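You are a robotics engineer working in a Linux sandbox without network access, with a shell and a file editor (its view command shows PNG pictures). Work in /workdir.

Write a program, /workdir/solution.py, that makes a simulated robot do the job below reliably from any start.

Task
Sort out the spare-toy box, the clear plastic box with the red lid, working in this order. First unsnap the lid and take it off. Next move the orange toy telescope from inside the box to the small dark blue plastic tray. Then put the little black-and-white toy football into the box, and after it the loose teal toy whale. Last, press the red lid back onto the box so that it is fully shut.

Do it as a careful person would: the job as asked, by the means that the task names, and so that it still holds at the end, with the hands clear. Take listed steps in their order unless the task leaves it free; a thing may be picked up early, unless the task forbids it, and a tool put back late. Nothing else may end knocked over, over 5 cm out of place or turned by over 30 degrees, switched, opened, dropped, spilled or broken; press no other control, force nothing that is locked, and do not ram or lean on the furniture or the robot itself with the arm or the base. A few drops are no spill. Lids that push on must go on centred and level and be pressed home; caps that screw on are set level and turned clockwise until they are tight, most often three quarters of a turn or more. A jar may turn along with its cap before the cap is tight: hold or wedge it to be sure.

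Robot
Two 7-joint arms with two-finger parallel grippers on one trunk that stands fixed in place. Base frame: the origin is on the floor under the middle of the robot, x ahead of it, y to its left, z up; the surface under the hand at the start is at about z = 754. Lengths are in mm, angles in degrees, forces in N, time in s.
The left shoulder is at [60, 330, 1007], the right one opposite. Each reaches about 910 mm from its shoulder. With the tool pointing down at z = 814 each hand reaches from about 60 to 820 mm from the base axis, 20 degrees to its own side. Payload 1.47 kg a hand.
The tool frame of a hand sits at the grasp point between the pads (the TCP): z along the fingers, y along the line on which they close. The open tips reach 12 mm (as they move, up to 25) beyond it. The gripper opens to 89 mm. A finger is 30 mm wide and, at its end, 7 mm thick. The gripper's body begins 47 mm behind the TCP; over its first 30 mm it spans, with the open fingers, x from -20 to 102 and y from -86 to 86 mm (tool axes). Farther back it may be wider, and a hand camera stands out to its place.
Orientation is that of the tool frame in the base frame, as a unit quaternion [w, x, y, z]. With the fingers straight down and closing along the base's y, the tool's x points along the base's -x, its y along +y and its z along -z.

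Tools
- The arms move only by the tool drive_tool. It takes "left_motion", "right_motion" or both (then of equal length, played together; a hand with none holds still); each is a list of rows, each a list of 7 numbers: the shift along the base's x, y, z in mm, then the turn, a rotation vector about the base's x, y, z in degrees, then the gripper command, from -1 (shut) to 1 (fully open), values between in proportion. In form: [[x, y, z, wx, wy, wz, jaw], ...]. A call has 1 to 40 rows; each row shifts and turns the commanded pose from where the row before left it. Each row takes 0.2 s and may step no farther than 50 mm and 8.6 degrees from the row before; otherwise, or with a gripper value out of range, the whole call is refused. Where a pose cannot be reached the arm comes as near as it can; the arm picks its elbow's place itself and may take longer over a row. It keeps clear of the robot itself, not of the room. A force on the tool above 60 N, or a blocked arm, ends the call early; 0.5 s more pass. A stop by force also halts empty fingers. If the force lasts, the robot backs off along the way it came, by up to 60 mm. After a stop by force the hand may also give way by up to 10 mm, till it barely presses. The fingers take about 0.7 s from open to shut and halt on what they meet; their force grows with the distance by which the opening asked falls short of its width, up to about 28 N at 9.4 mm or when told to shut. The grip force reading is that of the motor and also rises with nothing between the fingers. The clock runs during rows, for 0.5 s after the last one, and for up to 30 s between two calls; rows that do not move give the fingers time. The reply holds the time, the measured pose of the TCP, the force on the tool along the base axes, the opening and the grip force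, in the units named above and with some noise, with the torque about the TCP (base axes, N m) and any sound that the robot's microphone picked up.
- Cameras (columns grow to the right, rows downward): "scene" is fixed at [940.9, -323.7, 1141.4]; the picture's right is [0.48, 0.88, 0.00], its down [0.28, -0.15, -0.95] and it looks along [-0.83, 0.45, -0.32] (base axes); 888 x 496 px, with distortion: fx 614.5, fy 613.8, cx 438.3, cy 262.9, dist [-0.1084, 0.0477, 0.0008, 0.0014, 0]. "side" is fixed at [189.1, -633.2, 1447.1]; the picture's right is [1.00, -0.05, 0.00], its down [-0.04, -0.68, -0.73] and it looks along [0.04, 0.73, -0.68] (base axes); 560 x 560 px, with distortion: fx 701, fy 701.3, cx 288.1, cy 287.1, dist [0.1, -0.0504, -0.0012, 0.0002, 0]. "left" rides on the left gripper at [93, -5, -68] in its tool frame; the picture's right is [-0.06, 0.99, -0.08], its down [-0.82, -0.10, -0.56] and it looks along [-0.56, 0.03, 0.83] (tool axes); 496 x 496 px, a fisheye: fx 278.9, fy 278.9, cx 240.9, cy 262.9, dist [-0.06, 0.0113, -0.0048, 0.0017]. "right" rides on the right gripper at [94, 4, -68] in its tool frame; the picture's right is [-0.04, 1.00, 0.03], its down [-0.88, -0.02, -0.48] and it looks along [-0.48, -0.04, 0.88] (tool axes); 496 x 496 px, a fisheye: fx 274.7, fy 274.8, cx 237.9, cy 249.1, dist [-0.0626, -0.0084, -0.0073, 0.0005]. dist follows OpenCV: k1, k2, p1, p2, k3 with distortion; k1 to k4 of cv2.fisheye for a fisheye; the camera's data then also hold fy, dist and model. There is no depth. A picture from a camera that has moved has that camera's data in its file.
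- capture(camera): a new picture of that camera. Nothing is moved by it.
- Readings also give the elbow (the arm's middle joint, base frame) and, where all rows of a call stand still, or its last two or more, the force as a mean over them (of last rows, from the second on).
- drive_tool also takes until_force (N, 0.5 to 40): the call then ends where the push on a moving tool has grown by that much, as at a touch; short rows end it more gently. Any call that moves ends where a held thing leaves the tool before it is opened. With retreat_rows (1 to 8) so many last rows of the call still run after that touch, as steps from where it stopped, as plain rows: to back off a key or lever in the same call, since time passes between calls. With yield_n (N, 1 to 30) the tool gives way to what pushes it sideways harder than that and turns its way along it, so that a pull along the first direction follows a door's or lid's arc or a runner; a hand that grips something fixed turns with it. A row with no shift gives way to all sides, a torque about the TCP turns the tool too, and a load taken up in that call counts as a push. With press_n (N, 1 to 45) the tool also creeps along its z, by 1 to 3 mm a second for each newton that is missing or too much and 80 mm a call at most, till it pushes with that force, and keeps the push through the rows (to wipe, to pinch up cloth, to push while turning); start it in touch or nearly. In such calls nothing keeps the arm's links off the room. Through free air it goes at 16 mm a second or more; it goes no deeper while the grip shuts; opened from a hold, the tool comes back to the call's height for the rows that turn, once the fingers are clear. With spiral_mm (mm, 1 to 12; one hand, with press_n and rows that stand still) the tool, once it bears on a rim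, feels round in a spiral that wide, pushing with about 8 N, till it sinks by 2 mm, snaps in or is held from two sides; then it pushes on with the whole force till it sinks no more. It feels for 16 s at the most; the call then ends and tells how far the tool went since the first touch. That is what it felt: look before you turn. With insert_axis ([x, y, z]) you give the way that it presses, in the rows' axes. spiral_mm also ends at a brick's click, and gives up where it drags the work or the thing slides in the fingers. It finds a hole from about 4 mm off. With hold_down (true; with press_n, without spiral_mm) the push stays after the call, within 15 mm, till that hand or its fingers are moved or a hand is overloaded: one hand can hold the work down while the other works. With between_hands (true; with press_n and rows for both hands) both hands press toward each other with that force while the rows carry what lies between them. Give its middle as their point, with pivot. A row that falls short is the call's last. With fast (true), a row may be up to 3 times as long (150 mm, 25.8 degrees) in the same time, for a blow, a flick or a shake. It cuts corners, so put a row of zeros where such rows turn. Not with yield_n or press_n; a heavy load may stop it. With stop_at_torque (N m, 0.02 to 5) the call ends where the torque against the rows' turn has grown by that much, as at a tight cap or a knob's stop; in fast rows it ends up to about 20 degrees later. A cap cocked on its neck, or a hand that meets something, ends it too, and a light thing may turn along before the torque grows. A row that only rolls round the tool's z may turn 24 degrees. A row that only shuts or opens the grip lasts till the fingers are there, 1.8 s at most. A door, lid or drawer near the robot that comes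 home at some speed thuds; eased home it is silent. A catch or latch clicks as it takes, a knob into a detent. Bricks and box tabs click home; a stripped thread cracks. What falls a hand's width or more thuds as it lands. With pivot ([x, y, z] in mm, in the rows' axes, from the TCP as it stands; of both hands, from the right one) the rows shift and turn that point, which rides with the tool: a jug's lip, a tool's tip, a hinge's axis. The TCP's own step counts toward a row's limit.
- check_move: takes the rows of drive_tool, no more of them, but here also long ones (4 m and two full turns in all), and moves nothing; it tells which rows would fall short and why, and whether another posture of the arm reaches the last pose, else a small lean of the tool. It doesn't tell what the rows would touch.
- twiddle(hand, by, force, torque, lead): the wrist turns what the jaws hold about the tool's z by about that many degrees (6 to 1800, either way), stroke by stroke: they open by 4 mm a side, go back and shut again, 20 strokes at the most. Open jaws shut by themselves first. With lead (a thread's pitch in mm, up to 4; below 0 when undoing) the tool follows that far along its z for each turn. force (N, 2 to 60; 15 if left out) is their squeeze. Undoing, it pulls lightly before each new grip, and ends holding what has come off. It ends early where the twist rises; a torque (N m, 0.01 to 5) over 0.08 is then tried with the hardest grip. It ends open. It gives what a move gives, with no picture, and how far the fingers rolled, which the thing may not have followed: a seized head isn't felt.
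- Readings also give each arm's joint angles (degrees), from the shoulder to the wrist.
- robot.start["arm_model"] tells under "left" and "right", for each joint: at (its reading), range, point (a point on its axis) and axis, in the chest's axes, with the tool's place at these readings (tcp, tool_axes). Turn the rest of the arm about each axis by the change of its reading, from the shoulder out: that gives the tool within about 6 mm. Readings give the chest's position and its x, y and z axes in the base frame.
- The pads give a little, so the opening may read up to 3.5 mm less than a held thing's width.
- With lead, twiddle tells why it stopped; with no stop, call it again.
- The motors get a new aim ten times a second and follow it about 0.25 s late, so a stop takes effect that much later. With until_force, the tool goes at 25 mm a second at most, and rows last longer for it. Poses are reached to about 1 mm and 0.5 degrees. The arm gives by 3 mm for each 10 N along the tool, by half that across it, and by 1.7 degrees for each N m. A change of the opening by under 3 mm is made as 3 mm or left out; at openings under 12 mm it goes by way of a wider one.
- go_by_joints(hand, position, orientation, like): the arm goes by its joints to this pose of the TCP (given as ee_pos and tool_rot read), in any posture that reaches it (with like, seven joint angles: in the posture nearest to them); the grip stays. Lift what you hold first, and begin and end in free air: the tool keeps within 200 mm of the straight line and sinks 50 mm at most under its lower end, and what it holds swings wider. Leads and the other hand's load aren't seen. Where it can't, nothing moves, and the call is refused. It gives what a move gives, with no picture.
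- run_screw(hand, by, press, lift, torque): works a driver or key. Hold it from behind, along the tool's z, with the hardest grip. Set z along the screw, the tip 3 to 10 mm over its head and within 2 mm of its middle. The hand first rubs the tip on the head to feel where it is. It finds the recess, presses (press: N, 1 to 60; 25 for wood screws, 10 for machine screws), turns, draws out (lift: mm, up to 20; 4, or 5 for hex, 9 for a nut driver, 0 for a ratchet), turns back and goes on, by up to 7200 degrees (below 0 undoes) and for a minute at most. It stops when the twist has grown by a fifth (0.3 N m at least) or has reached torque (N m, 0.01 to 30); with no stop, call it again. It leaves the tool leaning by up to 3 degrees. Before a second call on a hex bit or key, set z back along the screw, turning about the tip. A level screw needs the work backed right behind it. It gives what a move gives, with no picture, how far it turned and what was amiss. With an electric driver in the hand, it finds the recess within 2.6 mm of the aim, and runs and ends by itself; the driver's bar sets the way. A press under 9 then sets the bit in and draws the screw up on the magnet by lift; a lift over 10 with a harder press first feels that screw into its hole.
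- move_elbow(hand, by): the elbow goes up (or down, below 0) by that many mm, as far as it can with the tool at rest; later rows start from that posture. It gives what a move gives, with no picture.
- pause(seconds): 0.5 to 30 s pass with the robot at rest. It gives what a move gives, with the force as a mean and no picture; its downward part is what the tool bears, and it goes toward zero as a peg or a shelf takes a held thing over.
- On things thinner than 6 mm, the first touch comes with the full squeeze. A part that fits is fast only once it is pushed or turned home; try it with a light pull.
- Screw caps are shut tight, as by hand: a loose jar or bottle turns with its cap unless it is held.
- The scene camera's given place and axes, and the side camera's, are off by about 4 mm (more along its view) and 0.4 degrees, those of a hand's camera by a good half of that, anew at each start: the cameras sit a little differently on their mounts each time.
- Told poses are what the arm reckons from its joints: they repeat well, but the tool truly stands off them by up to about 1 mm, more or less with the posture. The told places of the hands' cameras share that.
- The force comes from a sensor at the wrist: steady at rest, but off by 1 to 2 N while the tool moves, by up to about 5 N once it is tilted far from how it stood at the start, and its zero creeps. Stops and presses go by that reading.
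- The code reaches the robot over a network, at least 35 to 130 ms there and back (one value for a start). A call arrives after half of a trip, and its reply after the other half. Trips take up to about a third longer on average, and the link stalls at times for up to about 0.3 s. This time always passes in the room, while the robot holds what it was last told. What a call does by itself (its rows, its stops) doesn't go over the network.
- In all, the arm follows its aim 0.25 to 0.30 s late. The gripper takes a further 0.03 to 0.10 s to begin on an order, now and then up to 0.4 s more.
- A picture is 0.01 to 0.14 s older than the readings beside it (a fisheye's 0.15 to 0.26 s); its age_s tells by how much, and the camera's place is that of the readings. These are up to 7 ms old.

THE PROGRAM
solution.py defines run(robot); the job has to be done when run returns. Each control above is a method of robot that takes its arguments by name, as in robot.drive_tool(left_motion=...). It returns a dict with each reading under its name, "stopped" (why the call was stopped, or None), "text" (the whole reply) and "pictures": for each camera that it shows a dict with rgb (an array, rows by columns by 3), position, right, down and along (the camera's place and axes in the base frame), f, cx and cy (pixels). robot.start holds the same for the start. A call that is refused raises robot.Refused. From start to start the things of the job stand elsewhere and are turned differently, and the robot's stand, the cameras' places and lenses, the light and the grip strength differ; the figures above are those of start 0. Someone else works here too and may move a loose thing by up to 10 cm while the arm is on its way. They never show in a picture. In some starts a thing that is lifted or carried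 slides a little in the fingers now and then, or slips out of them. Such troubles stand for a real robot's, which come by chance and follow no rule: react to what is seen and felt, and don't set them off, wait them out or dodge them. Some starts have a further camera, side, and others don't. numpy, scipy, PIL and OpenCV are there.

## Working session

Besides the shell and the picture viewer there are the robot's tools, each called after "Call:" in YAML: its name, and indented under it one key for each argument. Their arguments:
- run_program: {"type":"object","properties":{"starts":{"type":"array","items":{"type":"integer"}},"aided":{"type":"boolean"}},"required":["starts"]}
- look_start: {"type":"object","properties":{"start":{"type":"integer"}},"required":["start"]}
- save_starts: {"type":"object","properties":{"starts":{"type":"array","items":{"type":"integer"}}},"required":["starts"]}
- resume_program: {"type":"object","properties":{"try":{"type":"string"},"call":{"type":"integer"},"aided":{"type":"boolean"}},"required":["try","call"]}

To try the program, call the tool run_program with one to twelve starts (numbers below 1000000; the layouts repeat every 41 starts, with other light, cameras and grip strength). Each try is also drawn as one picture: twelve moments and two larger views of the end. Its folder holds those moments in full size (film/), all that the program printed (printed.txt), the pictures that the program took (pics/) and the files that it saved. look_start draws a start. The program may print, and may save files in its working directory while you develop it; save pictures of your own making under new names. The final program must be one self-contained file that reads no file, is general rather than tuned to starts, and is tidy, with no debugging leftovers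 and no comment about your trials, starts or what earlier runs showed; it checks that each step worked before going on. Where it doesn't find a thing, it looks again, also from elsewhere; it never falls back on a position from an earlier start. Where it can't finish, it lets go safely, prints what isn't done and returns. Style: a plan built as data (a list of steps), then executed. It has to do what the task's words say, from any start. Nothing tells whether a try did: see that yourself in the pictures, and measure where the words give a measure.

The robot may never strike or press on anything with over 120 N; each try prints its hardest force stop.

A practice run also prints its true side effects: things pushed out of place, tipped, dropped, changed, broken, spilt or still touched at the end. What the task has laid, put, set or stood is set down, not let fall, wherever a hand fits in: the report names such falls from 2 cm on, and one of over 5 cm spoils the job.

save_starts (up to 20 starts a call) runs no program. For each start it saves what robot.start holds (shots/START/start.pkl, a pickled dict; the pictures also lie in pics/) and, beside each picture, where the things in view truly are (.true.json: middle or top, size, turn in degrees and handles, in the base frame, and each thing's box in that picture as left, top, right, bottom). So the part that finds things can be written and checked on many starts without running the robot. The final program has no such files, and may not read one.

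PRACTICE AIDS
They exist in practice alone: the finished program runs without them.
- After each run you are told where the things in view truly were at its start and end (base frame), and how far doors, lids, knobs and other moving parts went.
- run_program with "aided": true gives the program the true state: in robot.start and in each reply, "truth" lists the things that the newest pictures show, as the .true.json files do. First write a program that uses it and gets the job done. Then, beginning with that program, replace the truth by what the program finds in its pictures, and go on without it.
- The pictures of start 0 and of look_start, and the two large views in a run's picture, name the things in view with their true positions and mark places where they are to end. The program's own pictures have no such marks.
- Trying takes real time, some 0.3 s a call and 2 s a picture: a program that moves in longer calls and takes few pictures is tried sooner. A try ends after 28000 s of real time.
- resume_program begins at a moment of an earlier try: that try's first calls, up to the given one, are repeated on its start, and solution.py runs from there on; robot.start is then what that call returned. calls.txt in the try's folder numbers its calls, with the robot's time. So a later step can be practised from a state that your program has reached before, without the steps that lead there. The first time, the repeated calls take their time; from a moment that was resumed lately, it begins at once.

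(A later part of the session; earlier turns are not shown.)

```bash
cd /workdir/dev && wc -l p*.py && cat p1_head.py
```

```text
  314 p1_head.py
  231 p2_find.py
  168 p3_arm.py
  566 p4_job.py
   64 p9_log.py
 1343 total
"""Sorts out the spare-toy box: lid off, telescope out, football and whale in, lid on.

The lid is wider than the jaws open, so the left hand pinches its raised rim while the right
hand holds the box by its narrow end. The right hand then moves the toys. Things are found with
the hand cameras, and heights by touch. Lengths are in mm, angles in degrees, forces in N.
"""
import itertools
import re
import time
from dataclasses import dataclass, field, replace
from typing import Callable

import cv2
import numpy as np
from scipy import ndimage
from scipy.optimize import least_squares
from scipy.spatial.transform import Rotation

UP = np.array([0.0, 0.0, 1.0])

MAX_ROWS = 40
PICTURE_AGE = 0.25      # seconds by which a picture may lag behind the hand
FULL_OPENING = 89.0
TIP_REACH = 25.0        # from the TCP to the fingertips where they reach farthest
UPRIGHT_REACH = 700.0   # from the shoulder's axis; farther out the tool has to lean
TABLE_GUESS = 754.0
TRAVEL_HEIGHT = 85.0    # fingertips over the table, clear of the box

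LID_SIZE = (170.0, 97.5)
LID_CORNER = 28.0
LID_HEIGHT = 17.0
LID_RECESS = 4.0        # the middle of the lid lies this far under its rim
LID_RIM = 12.0          # width of the raised rim
LID_TAB = 10.0          # the tabs hang this far under the lid's skirt
BOX_SIZE = (162.0, 89.5)
BOX_CORNER = 25.0
BOX_HEIGHT = 60.5
SHUT_HEIGHT = 68.0      # of the box with its lid on
TRAY_HEIGHT = 24.0
FLOOR_HEIGHT = 4.0      # of the floors of the box and the tray


class Setback(Exception):
    """Something did not go as it should; the step has to be begun anew."""


# ---------------------------------------------------------------------------------- geometry

def direction(angle):
    """The level unit vector with this heading."""
    return np.array([np.cos(np.radians(angle)), np.sin(np.radians(angle)), 0.0])


def heading_of(vector):
    return float(np.degrees(np.arctan2(vector[1], vector[0])))


def wrap(angle, period=360.0):
    return (angle + period / 2) % period - period / 2


def turn(rotation_vector):
    return Rotation.from_rotvec(rotation_vector, degrees=True).as_matrix()


def turn_between(start, end):
    return Rotation.from_matrix(end @ start.T).as_rotvec(degrees=True)


def at_height(point, z):
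    return np.array([point[0], point[1], z], float)


def level_distance(a, b):
    return float(np.hypot(a[0] - b[0], a[1] - b[1]))


def patch(centre, heading, along, across, step=6.0):
    """Points that fill a level rectangle, given by its ranges along and across a heading."""
    a, b = np.meshgrid(*(np.linspace(low, high, int((high - low) / step) + 2)
                         for low, high in (along, across)))
    return centre + np.outer(a, direction(heading)) + np.outer(b, direction(heading + 90))


def rounded_outline(size, corner, step):
    """Points and outward normals round a level rectangle with rounded corners."""
    half = np.array([size[0] / 2 - corner, size[1] / 2 - corner, 0.0])
    hubs = half * np.array([[1, -1, 0], [1, 1, 0], [-1, 1, 0], [-1, -1, 0], [1, -1, 0]])
    bases, normals = [], []
    for side, (start, end) in enumerate(zip(hubs, hubs[1:])):
        for share in np.arange(0, 1, step / np.linalg.norm(end - start)):
            bases.append(start + share * (end - start))
            normals.append(direction(90 * side))
        for angle in np.arange(0, 90, np.degrees(step / corner)):
            bases.append(end)
            normals.append(direction(90 * side + angle))
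    return np.array(bases) + corner * np.array(normals), np.array(normals)


@dataclass
class Thing:
    """Where a thing is: the middle of a toy, or of the top of the lid, the box or the tray."""
    centre: np.ndarray
    heading: float
    size: tuple
    score: float = 1.0
    tilt: np.ndarray = field(default_factory=lambda: np.zeros(3))
    bulk: np.ndarray = field(default_factory=lambda: np.zeros(3))  # from the middle to the grip

    @property
    def axes(self):
        return turn(self.tilt) @ turn(UP * self.heading)

    def point(self, along=0.0, across=0.0, up=0.0):
        return self.centre + self.axes @ (along, across, up)

    def gap(self, points):
        """Level distance of points from the thing's outline, below zero inside it."""
        corner = min(self.size) / 5
        local = np.abs((points - self.centre) @ turn(UP * self.heading))[..., :2]
        beyond = local - np.array(self.size) / 2 + corner
        return (np.linalg.norm(np.maximum(beyond, 0), axis=-1)
                + np.minimum(beyond.max(axis=-1), 0) - corner)


class Grid:
    """A level raster; its rows run along x and its columns along y."""

    def __init__(self, centre, half_size, step):
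        half = np.broadcast_to(half_size, 2)
        self.step = step
        self.corner = np.asarray(centre[:2], float) - half
        self.shape = tuple(int(2 * h / step) + 1 for h in half)

    def place(self, cells, z):
        level = self.corner + np.asarray(cells) * self.step
        return np.concatenate([level, np.full(level.shape[:-1] + (1,), z)], axis=-1)

    def points(self, z):
        return self.place(np.moveaxis(np.indices(self.shape), 0, -1), z)

    def read(self, raster, points):
        cells = (np.atleast_2d(points)[:, :2] - self.corner) / self.step
        return ndimage.map_coordinates(raster, cells.T, order=0)

    def disc(self, diameter):
        cells = int(diameter / self.step) // 2 * 2 + 1
        return cv2.getStructuringElement(cv2.MORPH_ELLIPSE, (cells, cells))


# ----------------------------------------------------------------------------------- cameras

class View:
    """A picture of a hand camera. `mount` is that camera's correction: a shift and a turn."""

    def __init__(self, picture, tcp, tool_axes, opening, mount):
        self.picture, self.tcp, self.tool_axes, self.mount = picture, tcp, tool_axes, mount
        self.rgb = np.asarray(picture["rgb"], np.float32)
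        self.usable = self._unobstructed(opening)

    @property
    def origin(self):
        return np.asarray(self.picture["position"]) + self.tool_axes @ self.mount[:3]

    @property
    def axes(self):
        told = np.column_stack([self.picture[name] for name in ("right", "down", "along")])
        return turn(self.tool_axes @ self.mount[3:]) @ told

    def project(self, points):
        """Columns, rows and angles off the axis (in radians) of points in the base frame."""
        x, y, z = np.moveaxis((points - self.origin) @ self.axes, -1, 0)
        radius = np.maximum(np.hypot(x, y), 1e-9)
        angle = np.minimum(np.arctan2(radius, z), 1.4)
        lens = self.picture
        scale = angle * np.polyval([*lens["dist"][3::-1], 1.0], angle ** 2) / radius
        return lens["f"] * scale * x + lens["cx"], lens["fy"] * scale * y + lens["cy"], angle

    def sample(self, points):
        """The colours at a 2-D array of points, and which of these are in sight."""
        columns, rows, angle = (part.astype(np.float32) for part in self.project(points))
        seen = cv2.remap(self.usable, columns, rows, cv2.INTER_NEAREST) > 0
        return cv2.remap(self.rgb, columns, rows, cv2.INTER_LINEAR), seen & (angle < 1.2)

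    def _unobstructed(self, opening):
        """The pixels inside the lens's circle that the hand's own gripper does not cover."""
        mask = np.zeros(self.rgb.shape[:2], np.uint8)
        lit = cv2.findNonZero((cv2.blur(self.rgb.max(axis=2), (5, 5)) > 25).astype(np.uint8))
        if lit is not None:
            cv2.fillConvexPoly(mask, cv2.convexHull(lit), 1)
        mask = cv2.erode(mask, np.ones((11, 11), np.uint8))
        inner, end = opening / 2 - 2, finger_reach(opening)
        parts = [((-18, 18), (inner, inner + 16), (end - 45, end + 3)),
                 ((-12, 12), (inner, inner + 32), (end - 65, end - 36)),
                 ((-25, 26), (0, 60), (-62, -44)),
                 ((-10, 10), (0, inner + 46), (-62, -40))]
        for part, side in itertools.product(parts, (1, -1)):
            block = np.array(list(itertools.product(*(np.linspace(*span, 5) for span in part))))
            columns, rows, _ = self.project(self.tcp + block * (1, side, 1) @ self.tool_axes.T)
            hull = cv2.convexHull(np.column_stack([columns, rows]).astype(np.int32))
            cv2.fillConvexPoly(mask, hull, 0)
        return mask


def finger_reach(opening):
    """How far the fingertips stand beyond the TCP; they swing on links as the jaws open."""
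    link = 55.0
    return TIP_REACH - link + np.sqrt(link ** 2 - (opening / 2 - 10.0) ** 2)


def blur(image, sigma):
    return cv2.GaussianBlur(np.asarray(image, np.float32), (0, 0), sigma)


def table_grain(view, grid, z):
    """The table's pattern seen from above, and where the view shows the table's colours."""
    colours, seen = view.sample(grid.points(z))
    red, green, blue = np.moveaxis(blur(colours, 1.0), -1, 0)
    reddish = seen & (red > green) & (red > 0.85 * blue)
    level = np.log(red + 10)
    spread = 6.0 / grid.step
    local_mean = blur(level * reddish, spread) / (blur(reddish, spread) + 1e-3)
    return (level - local_mean) * reddish, reddish


def grain_matches(views, grid, z, search):
    """For pairs of views, the rays (in camera axes) that meet at the same spots of the grain."""
    half, margin = int(22 / grid.step), int(search / grid.step)
    edge = half + margin
    grains = [table_grain(view, grid, z) for view in views]
    for first, second in itertools.combinations(range(len(views)), 2):
        (grain, valid), (other_grain, other_valid) = grains[first], grains[second]
        shared = ndimage.minimum_filter(valid & other_valid, 2 * half + 1)
        cells, other_cells = [], []
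        for i, j in itertools.product(*(range(edge, n - edge, 2 * half) for n in grid.shape)):
            if not shared[i, j]:
                continue
            fit = cv2.matchTemplate(other_grain[i - edge:i + edge + 1, j - edge:j + edge + 1],
                                    grain[i - half:i + half + 1, j - half:j + half + 1],
                                    cv2.TM_CCOEFF_NORMED)
            a, b = np.unravel_index(fit.argmax(), fit.shape)
            if fit[a, b] > 0.8 and 0 < min(a, b) and max(a, b) < 2 * margin:
                cells.append((i, j))
                other_cells.append((i + a - margin + peak_offset(fit[a - 1:a + 2, b]),
                                    j + b - margin + peak_offset(fit[a, b - 1:b + 2])))
        if cells:
            yield [(view, (grid.place(spots, z) - view.origin) @ view.axes)
                   for view, spots in ((views[first], cells), (views[second], other_cells))]


def peak_offset(values):
    """Where a parabola through three samples peaks, counted from the middle one."""
    before, middle, after = values
    return 0.5 * (after - before) / np.maximum(2 * middle - before - after, 1e-6)


def calibrate(views, mounts, grid, table, table_doubt):
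    """Corrects the camera mounts till all views agree on the grain; gives the table's height."""
    doubts = np.r_[np.tile([3.0, 3.0, 3.0, 0.3, 0.3, 0.3], len(mounts)), table_doubt]

    def apply(values):
        for mount, part in zip(mounts, values[:-1].reshape(-1, 6)):
            mount[:] = part
        return table + values[-1]

    def on_table(view, rays, z):
        rays, origin = rays @ view.axes.T, view.origin
        return origin[:2] + rays[:, :2] * (z - origin[2]) / rays[:, 2:]

    def misfit(values, matches):
        z = apply(values)
        apart = np.concatenate([(on_table(*a, z) - on_table(*b, z)).ravel() for a, b in matches])
        return np.r_[np.sign(apart) * np.sqrt(np.log1p(apart ** 2)), values / doubts]

    values = np.r_[np.concatenate(mounts), 0.0]
    for search in (30.0, 8.0):
        matches = list(grain_matches(views, grid, apply(values), search))
        if matches:
            values = least_squares(misfit, values, x_scale=doubts, args=(matches,)).x
    return apply(values)


class TableMap:
    """Where the table is bare: wherever two views show the same grain at its height."""

    def __init__(self, views, grid, z):
        self.grid = grid
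        bare = np.zeros(grid.shape, bool)
        spread = 8.0 / grid.step
        grains = [table_grain(view, grid, z) for view in views]
        for (a, a_valid), (b, b_valid) in itertools.combinations(grains, 2):
            power = np.sqrt(blur(a * a, spread) * blur(b * b, spread))
            bare |= a_valid & b_valid & (blur(a * b, spread) > 0.8 * power + 1e-4)
        bare = cv2.morphologyEx(bare.astype(np.uint8), cv2.MORPH_OPEN, grid.disc(30))
        bare = cv2.morphologyEx(bare, cv2.MORPH_CLOSE, grid.disc(40))
        labels, _ = ndimage.label(bare)
        if not labels.any():
            raise Setback("the table is not in sight")
        self.bare = labels == 1 + np.bincount(labels.ravel())[1:].argmax()
        hull = cv2.convexHull(cv2.findNonZero(self.bare.astype(np.uint8)))
        self.extent = cv2.fillConvexPoly(np.zeros_like(bare), hull, 1) > 0
        self.past_edge = np.maximum.accumulate(self.extent, axis=0)

    def exempt(self, thing):
        """Leaves out a thing whose place is kept track of by itself."""
        self.bare |= self.extent & (thing.gap(self.grid.points(0.0)) < 35)

    def bare_share(self, points):
        return self.grid.read(self.bare, points).mean()

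    def clutter_share(self, points):
        return (self.grid.read(self.past_edge, points) > self.grid.read(self.bare, points)).mean()
```

```bash
cd /workdir/dev && cat p2_find.py
```

```text
# ---------------------------------------------------------------------------- finding things

def paleness(colours):
    """Rises from the red table to the milky plastic of the box."""
    return colours[..., 1:2] + 0.3 * colours[..., 2:3] - 0.8 * colours[..., 0:1]


def tint(colours):
    """The colours with little weight on their white part, so that highlights hardly count."""
    return colours @ np.array([[1.0, 0.0, 0.3], [-1.0, 2.0, 0.0], [0.0, -2.0, 0.0]], np.float32)


def search_outline(view, grid, z, size, corner, clear):
    """The best place for the level outline of the clear box, or else of the plain red lid."""
    colours, seen = view.sample(grid.points(z))
    colours = blur(colours, 0.8)
    seen = ndimage.binary_erosion(seen, iterations=2)
    slope_x, slope_y = np.gradient(paleness(colours) if clear else colours, axis=(0, 1))
    edges = []
    for cos, sin, _ in map(direction, np.arange(0, 360, 15)):
        outward = slope_x * cos + slope_y * sin
        across = -outward[..., 0] if clear else np.linalg.norm(outward, axis=2)
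        along = np.linalg.norm(slope_y * cos - slope_x * sin, axis=2)
        edges.append((across - along) / (np.abs(across) + along + 4) * seen)
    roughness = blur(np.sqrt((slope_x ** 2 + slope_y ** 2).sum(axis=2)), 1.5)
    plain_red = seen * (colours[..., 0] > 1.1 * colours[..., 1]) / (1 + (roughness / 4) ** 2)

    pad = int(max(size) / grid.step)
    edges = [np.pad(edge.astype(np.float32), pad) for edge in edges]
    plain_red = np.pad(plain_red, pad)

    def shifted(raster, offset):
        i, j = np.rint(offset[:2] / grid.step).astype(int) + pad
        return raster[i:i + grid.shape[0], j:j + grid.shape[1]]

    points, normals = rounded_outline(size, corner, 10.0)
    best = None
    for heading in np.arange(-90.0, 90.0, 3.0):
        axes = turn(UP * heading)
        score = sum(shifted(edges[round((heading + heading_of(normal)) / 15) % 24], axes @ point)
                    for point, normal in zip(points, normals)) / len(points)
        if not clear:
            inside = patch(np.zeros(3), heading, (-55, 55), (-20, 20), 25.0)
            score *= 0.4 + 0.6 * sum(shifted(plain_red, point) for point in inside) / len(inside)
        cell = np.unravel_index(score.argmax(), score.shape)
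        if best is None or score[cell] > best.score:
            best = Thing(grid.place(cell, z), heading, size, float(score[cell]))
    return best


def fit_outline(view, thing, corner, clear, tilt_doubts=(0.01, 0.01)):
    """Fits an outline to the edges in a view, with leeway to tilt about its long and short axes.

    The score of the result is the share of the outline in sight that lies on an edge.
    """
    upper, lower = (1.0, 4.0) if clear else (3.0, LID_HEIGHT)
    outline, normals = rounded_outline(thing.size, corner, 3.0)
    doubts = np.array([30.0, 30.0, 30.0, 30.0, *tilt_doubts])

    def moved(change):
        return replace(thing, centre=thing.centre + change[:3], heading=thing.heading + change[3],
                       tilt=thing.tilt + turn(UP * thing.heading)[:, :2] @ change[4:])

    def misses(change, silhouette, planes):
        pose = moved(change)
        return ((pose.centre + silhouette @ pose.axes.T - view.origin) * planes).sum(axis=1)

    def misfit(change, silhouette, planes):
        miss = misses(change, silhouette, planes) / 0.6
        return np.r_[np.sign(miss) * np.sqrt(np.log1p(miss ** 2)), change / doubts]

    change = np.zeros(6)
    for search in (7.0, 4.0, 3.0, 3.0):
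        pose = moved(change)
        facing = (((view.origin - pose.centre) @ pose.axes - outline) * normals).sum(axis=1) > 0
        silhouette = outline - np.outer(np.where(facing, lower, upper), UP)
        points, outward = pose.centre + silhouette @ pose.axes.T, normals @ pose.axes.T
        offsets = np.arange(-search, search + 0.1, 0.25)
        colours, seen = view.sample(points[:, None] + offsets[:, None] * outward[:, None])
        slope = ndimage.gaussian_filter1d(colours, 2.0, axis=1, order=1, mode="nearest")
        strength = -paleness(slope)[..., 0] if clear else np.linalg.norm(tint(slope), axis=2)
        strength = ndimage.uniform_filter1d(np.sqrt(strength.clip(0)), 5, axis=0, mode="wrap")
        found = offsets[(strength * (1 - 0.3 * (offsets / search) ** 2)).argmax(axis=1)]
        planes = np.cross(points + found[:, None] * outward - view.origin,
                          np.cross(pose.axes[:, 2], outward))
        planes /= np.linalg.norm(planes, axis=1, keepdims=True)
        in_sight = seen.all(axis=1)
        evidence = (silhouette[in_sight], planes[in_sight])
        change = least_squares(misfit, change, x_scale=doubts, args=evidence).x
    on_edge = np.abs(misses(change, *evidence)) < 0.7
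    return replace(moved(change), score=on_edge.sum() / max(len(on_edge), 0.7 * len(outline)))


def blobs(mask, grid, z, areas):
    """The connected parts of a mask with an area in a range, each with its cells."""
    labels, _ = ndimage.label(mask)
    for label, window in enumerate(ndimage.find_objects(labels), 1):
        cells = np.argwhere(labels[window] == label) + [part.start for part in window]
        if areas[0] < len(cells) * grid.step ** 2 < areas[1]:
            middle, sides, angle = cv2.minAreaRect(cells.astype(np.float32))
            heading = wrap(angle if sides[0] >= sides[1] else angle + 90, 180)
            size = tuple((side + 1) * grid.step for side in sorted(sides, reverse=True))
            yield Thing(grid.place(middle, z), heading, size), cells


def blue_shades(view, grid, z):
    """Where a view is strongly bluish, and the hue there: 0 for pure blue, 1 for cyan."""
    colours, seen = view.sample(grid.points(z))
    red, green, blue = np.moveaxis(blur(colours, 0.7), -1, 0)
    return seen & (blue > 1.35 * red + 15), (green - red) / np.maximum(blue - red, 1)


def closeness(value, ideal, tolerance):
    return float(np.exp(-0.5 * ((value - ideal) / tolerance) ** 2))


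def ramp(value, nothing, full):
    return float(np.clip((value - nothing) / (full - nothing), 0, 1))


def lid_candidates(view, grid, table):
    """Plain red outlines, at the height of the box or lying lower."""
    for height in (SHUT_HEIGHT, LID_HEIGHT + LID_TAB / 2):
        rough = search_outline(view, grid, table + height - 3, LID_SIZE, LID_CORNER, clear=False)
        lid = fit_lid(view, replace(rough, centre=rough.centre + 3 * UP))
        yield replace(lid, score=ramp(lid.score, 0.4, 1.0) * ramp(rough.score, 0.1, 0.25))


def fit_lid(view, lid, tilt_doubts=(5.0, 5.0)):
    return fit_outline(view, lid, LID_CORNER, False, tilt_doubts)


def box_candidates(view, grid, table):
    """The milky rim of the open box."""
    rough = search_outline(view, grid, table + BOX_HEIGHT, BOX_SIZE, BOX_CORNER, clear=True)
    box = fit_outline(view, rough, BOX_CORNER, clear=True)
    yield replace(box, score=ramp(box.score, 0.2, 0.8) * ramp(rough.score, 0.15, 0.4))


def tray_candidates(view, grid, table):
    """Deep blue, filled rectangles."""
    z = table + TRAY_HEIGHT
    bluish, hue = blue_shades(view, grid, z)
    mask = ndimage.binary_fill_holes(bluish & (hue < 0.55)).astype(np.uint8)
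    mask = cv2.morphologyEx(mask, cv2.MORPH_OPEN, grid.disc(12))
    for tray, cells in blobs(mask, grid, z, (6000, 20000)):
        filled = len(cells) * grid.step ** 2 / np.prod(tray.size)
        yield replace(tray, score=closeness(filled, 1, 0.12) * closeness(tray.size[0], 150, 25)
                      * closeness(tray.size[1], 88, 18))


def whale_candidates(view, grid, table):
    """Teal patches of the whale's size; the grip is at the thickest part."""
    z = table + 8
    bluish, hue = blue_shades(view, grid, z)
    mask = ndimage.binary_fill_holes(bluish & (hue > 0.5) & (hue < 1.1))
    depth = ndimage.distance_transform_edt(mask)
    for whale, cells in blobs(mask, grid, z, (150, 1100)):
        index = tuple(cells.T)
        body = grid.place(np.average(cells, axis=0, weights=depth[index] ** 3), z)
        long_axis = np.linalg.eigh(np.cov(cells.T))[1][:, 1]
        score = (closeness(np.median(hue[index]), 0.76, 0.16) * closeness(whale.size[0], 39, 10)
                 * closeness(depth[index].max() * grid.step, 8.5, 2.5))
        yield replace(whale, heading=heading_of(long_axis), bulk=body - whale.centre, score=score)


def football_candidates(view, grid, table):
    """Small white discs with dark spots."""
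    diameter = 17.0
    z = table + diameter / 2 + 1
    colours, seen = view.sample(grid.points(z))
    red, green, blue = np.moveaxis(colours, -1, 0)
    white = np.minimum(np.minimum(green, blue), 1.2 * red) - 0.7 * (red - green).clip(0)
    white = white.clip(1) * seen
    coolness = green / (red + 1)
    filled = cv2.morphologyEx(white, cv2.MORPH_CLOSE, grid.disc(9))
    solid = cv2.morphologyEx(filled, cv2.MORPH_OPEN, grid.disc(9))
    ground = cv2.morphologyEx(filled, cv2.MORPH_OPEN, grid.disc(27))
    standout = blur((solid - ground) / (solid + 20), 3 / grid.step)
    peaks = (standout > 0.1) & (standout == cv2.dilate(standout, grid.disc(diameter)))
    for cell in np.argwhere(peaks):
        around = patch(grid.place(cell, z), 0, (-13, 13), (-13, 13), grid.step)
        level = grid.read(filled, around)
        inside = around[level > (solid[tuple(cell)] + ground[tuple(cell)]) / 2]
        if len(inside) < 20:
            continue
        centre = inside.mean(axis=0)
        narrow, wide = 4 * np.sqrt(np.linalg.eigvalsh(np.cov(inside[:, :2].T)).clip(0))
        core = around[np.linalg.norm(around - centre, axis=1) < 6.5]
        shades = grid.read(white, core)
        dark, median, bright = np.percentile(shades, (4, 60, 90))
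        hue = np.median(grid.read(coolness, core)[shades >= median])
        ring = centre + diameter * np.array([direction(a) for a in range(0, 360, 10)])
        outside = np.percentile(grid.read(filled, ring), 75)
        score = (closeness(narrow, 16, 3.5) * closeness(wide, 18, 5)
                 * ramp(dark / (bright + 1), 1.0, 0.55) * ramp(outside / (median + 1), 1.0, 0.7)
                 * ramp(hue, 0.8, 0.95) * ramp(hue, 1.8, 1.5) * ramp(bright, 50, 100)
                 * grid.read(seen, ring).mean() ** 2)
        yield Thing(centre, 0.0, (diameter, diameter), float(score))


def telescope_candidates(view, grid, table):
    """Orange bars with a green band; the grip is on the barrel beside the band."""
    z = table + FLOOR_HEIGHT + 10
    colours, seen = view.sample(grid.points(z))
    red, green, blue = np.moveaxis(blur(colours, 0.7), -1, 0)
    orange = seen * (red > 1.05 * green) * ((green - blue) / (green + 20)).clip(0)
    banded = seen & (green > 1.15 * red + 5) & (green > 1.1 * blue)
    for band, _ in blobs(banded, grid, z, (50, 450)):
        around = patch(band.centre, 0, (-14, 14), (-14, 14), grid.step)
        level = np.percentile(grid.read(orange, around), 85)
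        close = np.linalg.norm(grid.points(z) - band.centre, axis=2) < 48
        mask = (close & (banded | (orange > max(0.6 * level, 0.1)))).astype(np.uint8)
        mask = cv2.morphologyEx(mask, cv2.MORPH_CLOSE, grid.disc(5))

        def bar_fit(pose):
            heading, shift = pose
            middle = band.centre + shift * direction(heading)
            inner = patch(middle, heading, (-32, 32), (-5, 5), 2.0)
            flanks = patch(middle, heading, (-30, 30), (-15, 15), 2.0)[[*range(32), *range(-32, 0)]]
            return grid.read(mask, inner).mean() - 0.5 * grid.read(mask, flanks).mean()

        poses = np.array(list(itertools.product(np.arange(-90, 90, 4.0), np.arange(-9, 10, 1.5))))
        fits = np.array([bar_fit(pose) for pose in poses])
        best = poses[fits.argmax()]
        alike = (fits > fits.max() - 0.04) & (np.abs(poses[:, 0] - best[0]) < 20)
        heading, shift = poses[alike].mean(axis=0)
        yield Thing(band.centre + shift * direction(heading), heading, (66.0, 21.0),
                    float(fits.max()), bulk=6.0 * np.sign(shift) * direction(heading))
```

```bash
cd /workdir/dev && cat p3_arm.py
```

```text
# -------------------------------------------------------------------------------------- arms

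@dataclass
class Pose:
    """A hand's pose: its fingertips, the way its camera looks, and its tilt from upright."""
    tip: np.ndarray
    heading: float
    tilt: np.ndarray = field(default_factory=lambda: np.zeros(3))

    @classmethod
    def of_tool(cls, tcp, axes):
        hinge = np.cross(axes[:, 2], UP)
        sine = np.linalg.norm(hinge)
        tilt = hinge / max(sine, 1e-9) * np.degrees(np.arctan2(sine, -axes[2, 2]))
        return cls(tcp + TIP_REACH * axes[:, 2], heading_of(turn(-tilt) @ -axes[:, 0]), tilt)

    @property
    def axes(self):
        return turn(self.tilt) @ turn(UP * self.heading) @ np.diag([-1.0, 1.0, -1.0])

    @property
    def tcp(self):
        return self.tip - TIP_REACH * self.axes[:, 2]

    def shifted(self, shift):
        return replace(self, tip=self.tip + shift)

    def raised_to(self, z):
        return replace(self, tip=at_height(self.tip, z))

    def toward(self, other, share):
        return Pose(self.tip + share * (other.tip - self.tip),
                    self.heading + share * wrap(other.heading - self.heading),
                    self.tilt + share * (other.tilt - self.tilt))


class Arm:
    """One arm with its gripper and camera. Both arms share the readings and the sounds heard."""

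    def __init__(self, robot, side, readings, sounds):
        self.robot, self.side, self.readings, self.sounds = robot, side, readings, sounds
        self.sign = 1.0 if side == "left" else -1.0
        self.shoulder = np.add(readings["chest position"], readings["arm_model"][side]["point"][0])
        self.mount = np.zeros(6)
        self.aim = self.pose
        self.asked_opening = self.opening

    def reading(self, name):
        return np.asarray(self.readings[f"{self.side}_{name}"], float)

    @property
    def pose(self):
        axes = Rotation.from_quat(np.roll(self.reading("tool_rot"), -1)).as_matrix()
        return Pose.of_tool(self.reading("ee_pos"), axes)

    @property
    def opening(self):
        return float(self.reading("gripper_width"))

    def radius(self, point):
        return level_distance(point, self.shoulder)

    def roll(self, pose):
        """About the last joint's angle at a pose: zero where the camera faces the shoulder."""
        return wrap(pose.heading - heading_of(self.shoulder - pose.tip))

    @property
    def present_roll(self):
        joint = self.sign * self.reading("joint angles")[-1]
        return joint + wrap(self.roll(self.aim) - joint)

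    def over(self, tip, heading):
        """The hand pointing down at a place: upright, or leaning out where that is too far."""
        outward = heading_of(tip - self.shoulder)
        lean = np.clip((self.radius(tip) - UPRIGHT_REACH) / 4, 0, 35)
        return Pose(np.asarray(tip, float), heading, lean * direction(outward - 90))

    def path(self, waypoints, step):
        """One pose for each row on the way through the waypoints, within the wrist's range."""
        path, start, start_roll = [], self.aim, self.present_roll
        for end in waypoints:
            swing = self.roll(end) - start_roll
            shares = np.linspace(0, 1, 21)

            def along(share):
                pose = start.toward(end, share)
                facing = heading_of(self.shoulder - pose.tip)
                return replace(pose, heading=facing + start_roll + share * swing)

            turning = max(np.linalg.norm(turn_between(along(a).axes, along(b).axes)) / (b - a)
                          for a, b in zip(shares, shares[1:]))
            rows = int(max(np.linalg.norm(end.tcp - start.tcp) / step, turning / 8)) + 1
            path += [along((row + 1) / rows) for row in range(rows)]
            start, start_roll = end, self.roll(end)
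        return path

    def drive(self, path, **options):
        """Runs the rows of a path; gives the reason if they were stopped."""
        jaw = float(np.clip(2 * self.asked_opening / FULL_OPENING - 1, -1, 1))
        for first in range(0, len(path), MAX_ROWS):
            part = path[first:first + MAX_ROWS]
            rows = np.array([[*(b.tcp - a.tcp), *turn_between(a.axes, b.axes), jaw]
                             for a, b in zip([self.aim] + part, part)])
            reply = self.robot.drive_tool(**{f"{self.side}_motion": rows.tolist()}, **options)
            self.take_in(reply)
            self.aim = self.pose if reply["stopped"] else self.likely_aim(part[-1])
            if reply["stopped"]:
                return reply["stopped"]
        return None

    def likely_aim(self, asked):
        """The pose that the next rows count from: the one asked for, unless that was too far."""
        if np.linalg.norm(self.pose.tip - asked.tip) < 2.5:
            return asked.toward(self.pose, 0.2)
        return asked if np.linalg.norm(self.reading("contact_force")) > 4 else self.pose

    def take_in(self, reply):
        self.readings.update(reply)
        for heard in re.findall(r"heard:(.*)", reply["text"]):
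            self.sounds.extend(re.findall(r"[a-z]+", heard))

    def move(self, *waypoints, opening=None, step=45.0, **options):
        """Goes through the waypoints, and makes sure that the hand got there."""
        if opening is not None:
            self.asked_opening = opening
        stopped = self.drive(self.path(waypoints, step), **options)
        if stopped:
            raise Setback(f"the {self.side} arm was {stopped}")
        if np.linalg.norm(self.pose.tip - waypoints[-1].tip) > 8:
            raise Setback(f"the {self.side} hand fell short of its aim")

    def feel(self, path, force):
        """Follows a path till the hand meets something; tells whether it did."""
        stopped = self.drive(path, until_force=force)
        if stopped and "force" not in stopped:
            raise Setback(f"the {self.side} arm was {stopped}")
        return bool(stopped)

    def touch_down(self, expected, force=1.5, beyond=7.0):
        """Lowers the hand till it touches; gives how far over the expected height that was.

        An early touch counts only if it is felt twice, since motion disturbs the force reading.
        """
        start, last = self.aim, np.inf
        while True:
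            z = self.aim.tip[2]
            near = min(z - 1.5, expected + 9)
            levels = np.r_[np.arange(z - 3, near, -4.5), np.arange(near, expected - beyond, -1.5)]
            if not self.feel([start.raised_to(level) for level in levels], force):
                raise Setback(f"the {self.side} hand felt nothing under it")
            over = self.pose.tip[2] - expected
            if over < 3 or over > last - 1.5:
                return over
            last = over

    def set_jaws(self, opening):
        self.asked_opening = opening
        self.drive([self.aim])
        return self.opening

    def look(self):
        time.sleep(PICTURE_AGE)
        reply = self.robot.capture(camera=self.side)
        self.take_in(reply)
        return View(reply["pictures"][self.side], self.pose.tcp, self.pose.axes, self.opening,
                    self.mount)
```

```bash
cd /workdir/dev && sed -n 1,330p p4_job.py
```

```text
# --------------------------------------------------------------------------------------- job

FINDERS = {"lid": (lid_candidates, 2.0), "box": (box_candidates, 2.0),
           "tray": (tray_candidates, 1.0), "telescope": (telescope_candidates, 1.0),
           "football": (football_candidates, 1.0), "whale": (whale_candidates, 1.0)}
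TOYS = ("telescope", "football", "whale")
CONTAINERS = ("box", "tray")
WORKSPACE = ((500.0, 0.0), (380.0, 600.0))      # its middle and half its size
LOOKOUTS = [("left", 430, 260, 90), ("right", 430, -140, -90), ("left", 400, 200, 180),
            ("right", 480, -150, 180), ("right", 330, -60, -90), ("right", 480, 60, -90)]
LOOKOUT_HEIGHT = 310.0
RIM_OFFSET = (LID_SIZE[1] - LID_RIM) / 2        # from the lid's middle to the pinch
PINCH_OPENING = LID_RIM + 10.0
TOY_OPENING = 38.0
HOLD_TILT = 68.0


def rim_pose(lid, up):
    """The left hand over the rim of the lid's left side."""
    return Pose(lid.point(0.0, RIM_OFFSET, up), lid.heading + 180, lid.tilt)


def pinched_lid(pose):
    """Where the lid is when a hand at this pose pinches its rim."""
    rim = Thing(pose.tip, wrap(pose.heading - 180), LID_SIZE, tilt=pose.tilt)
    return replace(rim, centre=rim.point(0.0, -RIM_OFFSET, LID_RECESS))


def holding_pose(box, along, across, z):
    """The right hand, nearly level and with its camera up, pointing at the box's near end."""
    return Pose(at_height(box.point(along, across), z), box.heading + 180,
                HOLD_TILT * direction(box.heading - 90))


class Job:
    """What is known of the table and the things on it, and the actions that the plan calls."""

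    def __init__(self, robot):
        self.robot = robot
        self.sounds = []
        readings = dict(robot.start)
        self.arms = {side: Arm(robot, side, readings, self.sounds) for side in ("left", "right")}
        self.left, self.right = self.arms.values()
        self.table = TABLE_GUESS
        self.survey_views = []
        self.map = None
        self.things = {}
        self.held = {}
        self.view = None
        self.box_home = None
        self.box_held_at = None
        self.lid_shut = True
        self.attempt = 0

    def perform(self, step):
        """Tries a step till it has worked, starting afresh from empty hands after a setback."""
        for self.attempt in range(step.attempts):
            try:
                self.let_go()
                step.action(self, *step.arguments)
                return True
            except (Setback, self.robot.Refused) as setback:
                print(f"{step.title}: {setback}")
        return False

    # ---- moving about

    def travel(self, arm, goal, opening=None):
        """Goes to a pose over the things on the table, turning where the camera has room."""
        level = self.table + TRAVEL_HEIGHT
        if arm.aim.tip[2] < level - 5 and level_distance(arm.aim.tip, goal.tip) > 10:
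            arm.move(arm.aim.raised_to(level), step=20.0)
        end = goal.raised_to(max(goal.tip[2], level))
        route = [end]
        if self.map and self.swept_clutter(arm, route) > 0.2:
            rolls = np.clip(arm.present_roll, -170, 170), arm.roll(end)
            spots = [arm.aim.toward(end, share).tip - (back, 0, 0)
                     for share in (0, 0.5, 1) for back in (0, 100)]
            detours = [[arm.over(spot, heading_of(arm.shoulder - spot) + roll) for roll in rolls]
                       + [end] for spot in spots if arm.radius(spot) > 220]
            route = min([route] + detours, key=lambda route: self.swept_clutter(arm, route)
                        + 0.03 * len(arm.path(route, 45.0)))
        arm.move(*route, opening=opening, step=30.0 if arm in self.held else 45.0)
        if goal.tip[2] < end.tip[2]:
            arm.move(goal, step=15.0)

    def swept_clutter(self, arm, route):
        return sum(self.camera_clutter(pose) for pose in arm.path(route, 45.0)
                   if pose.tip[2] < self.table + 220)

    def camera_clutter(self, pose):
        return self.map.clutter_share(patch(pose.tip, pose.heading, (-150, -60), (-45, 45), 15.0))

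    def rest(self, arm):
        tip = np.array([300.0, arm.sign * 450.0, self.table + 270.0])
        if np.linalg.norm(arm.aim.tip - tip) > 20:
            self.travel(arm, Pose(tip, heading_of(arm.shoulder - tip)))

    def engage(self, arm):
        """Leaves the room over the table to one arm."""
        self.rest(self.left if arm is self.right else self.right)

    def crowding(self, points, names, margin):
        """How deep the points reach into the named things and a margin round them."""
        return sum(max(margin - self.things[name].gap(points).min(), 0)
                   for name in names if name in self.things)

    def best_heading(self, arm, tip, wanted, slack, obstacles=()):
        """A heading near the wanted line that suits the wrist and has room for the hand."""
        around = [name for name in obstacles if name in CONTAINERS and self.things[name].gap(tip) < 0]
        beside = [name for name in obstacles if name not in around]

        def cost(heading):
            pose = Pose(tip, heading)
            roll = arm.roll(pose)
            fingers = patch(tip, heading, (-16, 16), (-32, 32))
            knuckles = patch(tip, heading, (-16, 16), (-52, 52))
            squeeze = (self.crowding(fingers, beside, 6)
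                       + 0.5 * self.crowding(knuckles, {"box"} & set(beside), 3)
                       + sum(max(self.things[name].gap(fingers).max() + 14, 0) for name in around))
            return ((wrap(heading - wanted, 180) / slack) ** 2 + 0.4 * squeeze
                    + 8 * self.camera_clutter(pose) + 10 * max(abs(roll) - 150, 0)
                    + abs(roll - arm.present_roll) / 300)

        return min(wanted + np.arange(0, 360, 7.5), key=cost)

    def free_place(self, name, thing, preferred):
        """The place nearest to the preferred one where a thing can lie on the bare table."""
        half = np.array(thing.size) / 2 + 12
        others = [other for other in self.things if other != name]

        def cost(centre):
            area = patch(centre, thing.heading, (-half[0], half[0]), (-half[1], half[1]), 10.0)
            return (level_distance(centre, preferred) + 1500 * (1 - self.map.bare_share(area))
                    + 20 * self.crowding(area, others, 25))

        return min([preferred, *patch(preferred, thing.heading, (-150, 150), (-300, 150), 20.0)],
                   key=cost)

    def let_go(self):
        """Sets down whatever the hands hold, and lifts them clear."""
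        if self.held.get(self.left) == "lid" and self.lid_shut:
            self.release(self.left)
        for arm, name in list(self.held.items()):
            if name == "box":
                continue
            if arm.opening < 5:
                del self.held[arm]
            elif name == "lid":
                self.set_lid_aside()
            else:
                self.set_toy_aside(arm, name)
        if self.held.get(self.right) == "box":
            self.release_box()

    def release(self, arm):
        arm.set_jaws(arm.opening + 11)
        self.held.pop(arm, None)
        arm.move(arm.aim.raised_to(max(self.table + TRAVEL_HEIGHT, arm.aim.tip[2] + 25)), step=20.0)

    def withdraw(self):
        for arm in self.arms.values():
            self.rest(arm)

    # ---- looking

    def survey(self):
        """Corrects the cameras, maps the bare table and finds the things on it."""
        views = [arm.look() for arm in self.arms.values()]
        for side, x, y, heading in LOOKOUTS[:3]:
            arm = self.arms[side]
            arm.move(Pose(np.array([x, y, self.table + LOOKOUT_HEIGHT]), heading))
            views.append(arm.look())
        self.survey_views = views
        self.table = self.calibrate(10.0)
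        self.map = TableMap(views, Grid(*WORKSPACE, 2.0), self.table)
        for name in ("lid", "tray", "whale", "football"):
            if self.spot(name, views, *WORKSPACE):
                self.map.exempt(self.things[name])

    def calibrate(self, table_doubt):
        return calibrate(self.survey_views, [arm.mount for arm in self.arms.values()],
                         Grid(*WORKSPACE, 2.0), self.table, table_doubt)

    def spot(self, name, views, middle, half_size):
        """The likeliest sight of a thing in a region, if any; it stands free, not in clutter."""
        finder, step = FINDERS[name]
        best = None
        for view in views:
            for thing in finder(view, Grid(middle, half_size, step), self.table):
                reach = thing.size[0] / 2 + 40
                ground = patch(thing.centre, 0.0, (-reach, reach), (-reach, reach))
                if name not in TOYS:
                    ground = ground[thing.gap(ground) > 20]
                thing.score *= ((1 - self.map.clutter_share(ground))
                                * ramp(self.map.bare_share(ground), 0.1, 0.4))
                if thing.score > (best.score if best else 0.25):
                    best = thing
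        if best:
            self.things[name] = best
        return best

    def search(self, arm, name):
        """Looks for a thing all over the table, from one lookout after another."""
        for side, x, y, heading in sorted(LOOKOUTS, key=lambda lookout: lookout[0] != arm.side):
            scout = self.arms[side]
            self.engage(scout)
            self.travel(scout, Pose(np.array([x, y, self.table + LOOKOUT_HEIGHT]), heading))
            if self.spot(name, [scout.look()], *WORKSPACE):
                self.engage(arm)
                return
        raise Setback(f"the {name} is nowhere in sight")

    def locate(self, arm, name, viewpoint, opening=None):
        """Looks at a thing from close by, and follows it if it is not where it was last seen."""
        self.engage(arm)
        for _ in range(5):
            if name not in self.things:
                self.search(arm, name)
            expected = self.things[name]
            self.travel(arm, viewpoint(expected), opening)
            self.view = arm.look()
            found = self.spot(name, [self.view], expected.centre, 130 + expected.size[0] / 2)
            if not found:
                del self.things[name]
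            elif level_distance(found.centre, expected.centre) < 20:
                return found
        raise Setback(f"the {name} cannot be made out from close by")

    def locate_lid(self):
        return self.locate(self.left, "lid", self.overview, PINCH_OPENING)

    def overview(self, thing):
        """The left hand with its camera straight over the lid or the box."""
        tip = thing.centre - 65 * direction(thing.heading) + 75 * UP
        return self.left.over(tip, thing.heading + 180)

    def locate_container(self, arm, name):
        def viewpoint(container):
            return self.peering_pose(arm, container, self.heading_in(arm, name))

        return self.locate(arm, name, viewpoint)

    def peering_pose(self, arm, thing, heading):
        """The hand a little past a thing, so that its camera looks down on it steeply."""
        tip = at_height(thing.centre + 40 * direction(heading), self.table + TRAVEL_HEIGHT)
        return arm.over(tip, heading)

    def heading_in(self, arm, name):
        """The jaws open along the box, which is too narrow for them, but across the tray."""
        container = self.things[name]
        if name == "box":
            return self.best_heading(arm, container.centre, container.heading + 90, 3.0)
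        return self.best_heading(arm, container.centre, container.heading, 20.0)

    def lies_in(self, name, container):
        return (container in self.things
                and self.things[container].gap(self.things[name].centre) < -3)

    # ---- the lid

    def take_off_lid(self):
        lid = self.locate_lid()
        if self.lid_shut:
            for name in ("tray", "whale", "football"):
                self.spot(name, [self.view], lid.centre, 250)
            self.pinch(replace(lid, tilt=np.zeros(3)))
            self.unsnap()
        elif self.lies_aside(lid):
            return
        else:
            self.pinch(lid)
        self.let_go()
        if not self.lies_aside(self.locate_lid()):
            raise Setback("the lid does not lie beside the box")

    def lies_aside(self, lid):
        return lid.centre[2] < self.table + 35 and np.linalg.norm(lid.tilt) < 10

    def pinch(self, lid):
        """Takes the lid by its rim: one finger in the recess, the other on the skirt."""
        self.travel(self.left, rim_pose(lid, 20), PINCH_OPENING)
        leeway = (0.01, 0.01) if self.lid_shut else (0.3, 0.3)
        seen = fit_lid(self.left.look(), lid, leeway)
        if seen.score < 0.55 or np.linalg.norm(seen.centre - lid.centre) > 6:
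            raise Setback("the lid is not where it was")
        lid = self.things["lid"] = seen
        grip = rim_pose(lid, -LID_RECESS)
        self.left.move(grip.shifted(12 * UP), step=10.0)
        if abs(self.left.touch_down(grip.tip[2], force=2.0, beyond=10.0)) > 8:
            raise Setback("the fingers missed the lid's recess")
        self.left.move(self.left.aim.shifted(-0.7 * UP))
        if abs(self.left.set_jaws(0) - LID_RIM) > 4:
            self.release(self.left)
            raise Setback("the fingers missed the lid's rim")
        self.held[self.left] = "lid"

    def unsnap(self):
        """Holds the box with the right hand and pulls up the pinched rim."""
        lid = pinched_lid(self.left.pose)
        self.table = lid.centre[2] - SHUT_HEIGHT
        self.calibrate(0.5)
        box = Thing(at_height(lid.centre, self.table + BOX_HEIGHT), lid.heading, BOX_SIZE)
        self.things["box"] = box
        self.box_home = self.box_home or box
        self.box_held_at = self.holding_place()
        self.slide_box(self.box_held_at)
        self.hold_box()
        pull = self.left.path([self.left.aim.shifted(12 * UP)], 1.3)
        stopped = self.left.drive(pull, until_force=40)
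        self.lid_shut = bool(stopped) and "pop" not in self.sounds
        if stopped:
            raise Setback(f"the left arm was {stopped}")

    def holding_place(self):
        """The nearest place for the box at which the right hand has room to hold it."""
        box = self.things["box"]
        others = ("tray", "whale", "football")
        caution = 12.0 * self.attempt

        def cost(place):
            effort = level_distance(place.centre, box.centre) + 2 * abs(place.heading - box.heading)
            lane = patch(place.centre, place.heading, (-225, -30), (-65, 65), 12.0)
            body = patch(place.centre, place.heading, (-80, 80), (-45, 45), 12.0)
            wrist = [place.point(along) for along in (-260, -320, -380)]
            faults = (self.right.radius(place.centre) - UPRIGHT_REACH + 30,
                      self.right.radius(wrist[1]) - 590 + caution,
                      135 + caution - min(map(self.left.radius, wrist)),
                      -25 - place.heading, place.heading - 45)
            return (effort + 10 * np.clip(faults, 0, None).sum()
```

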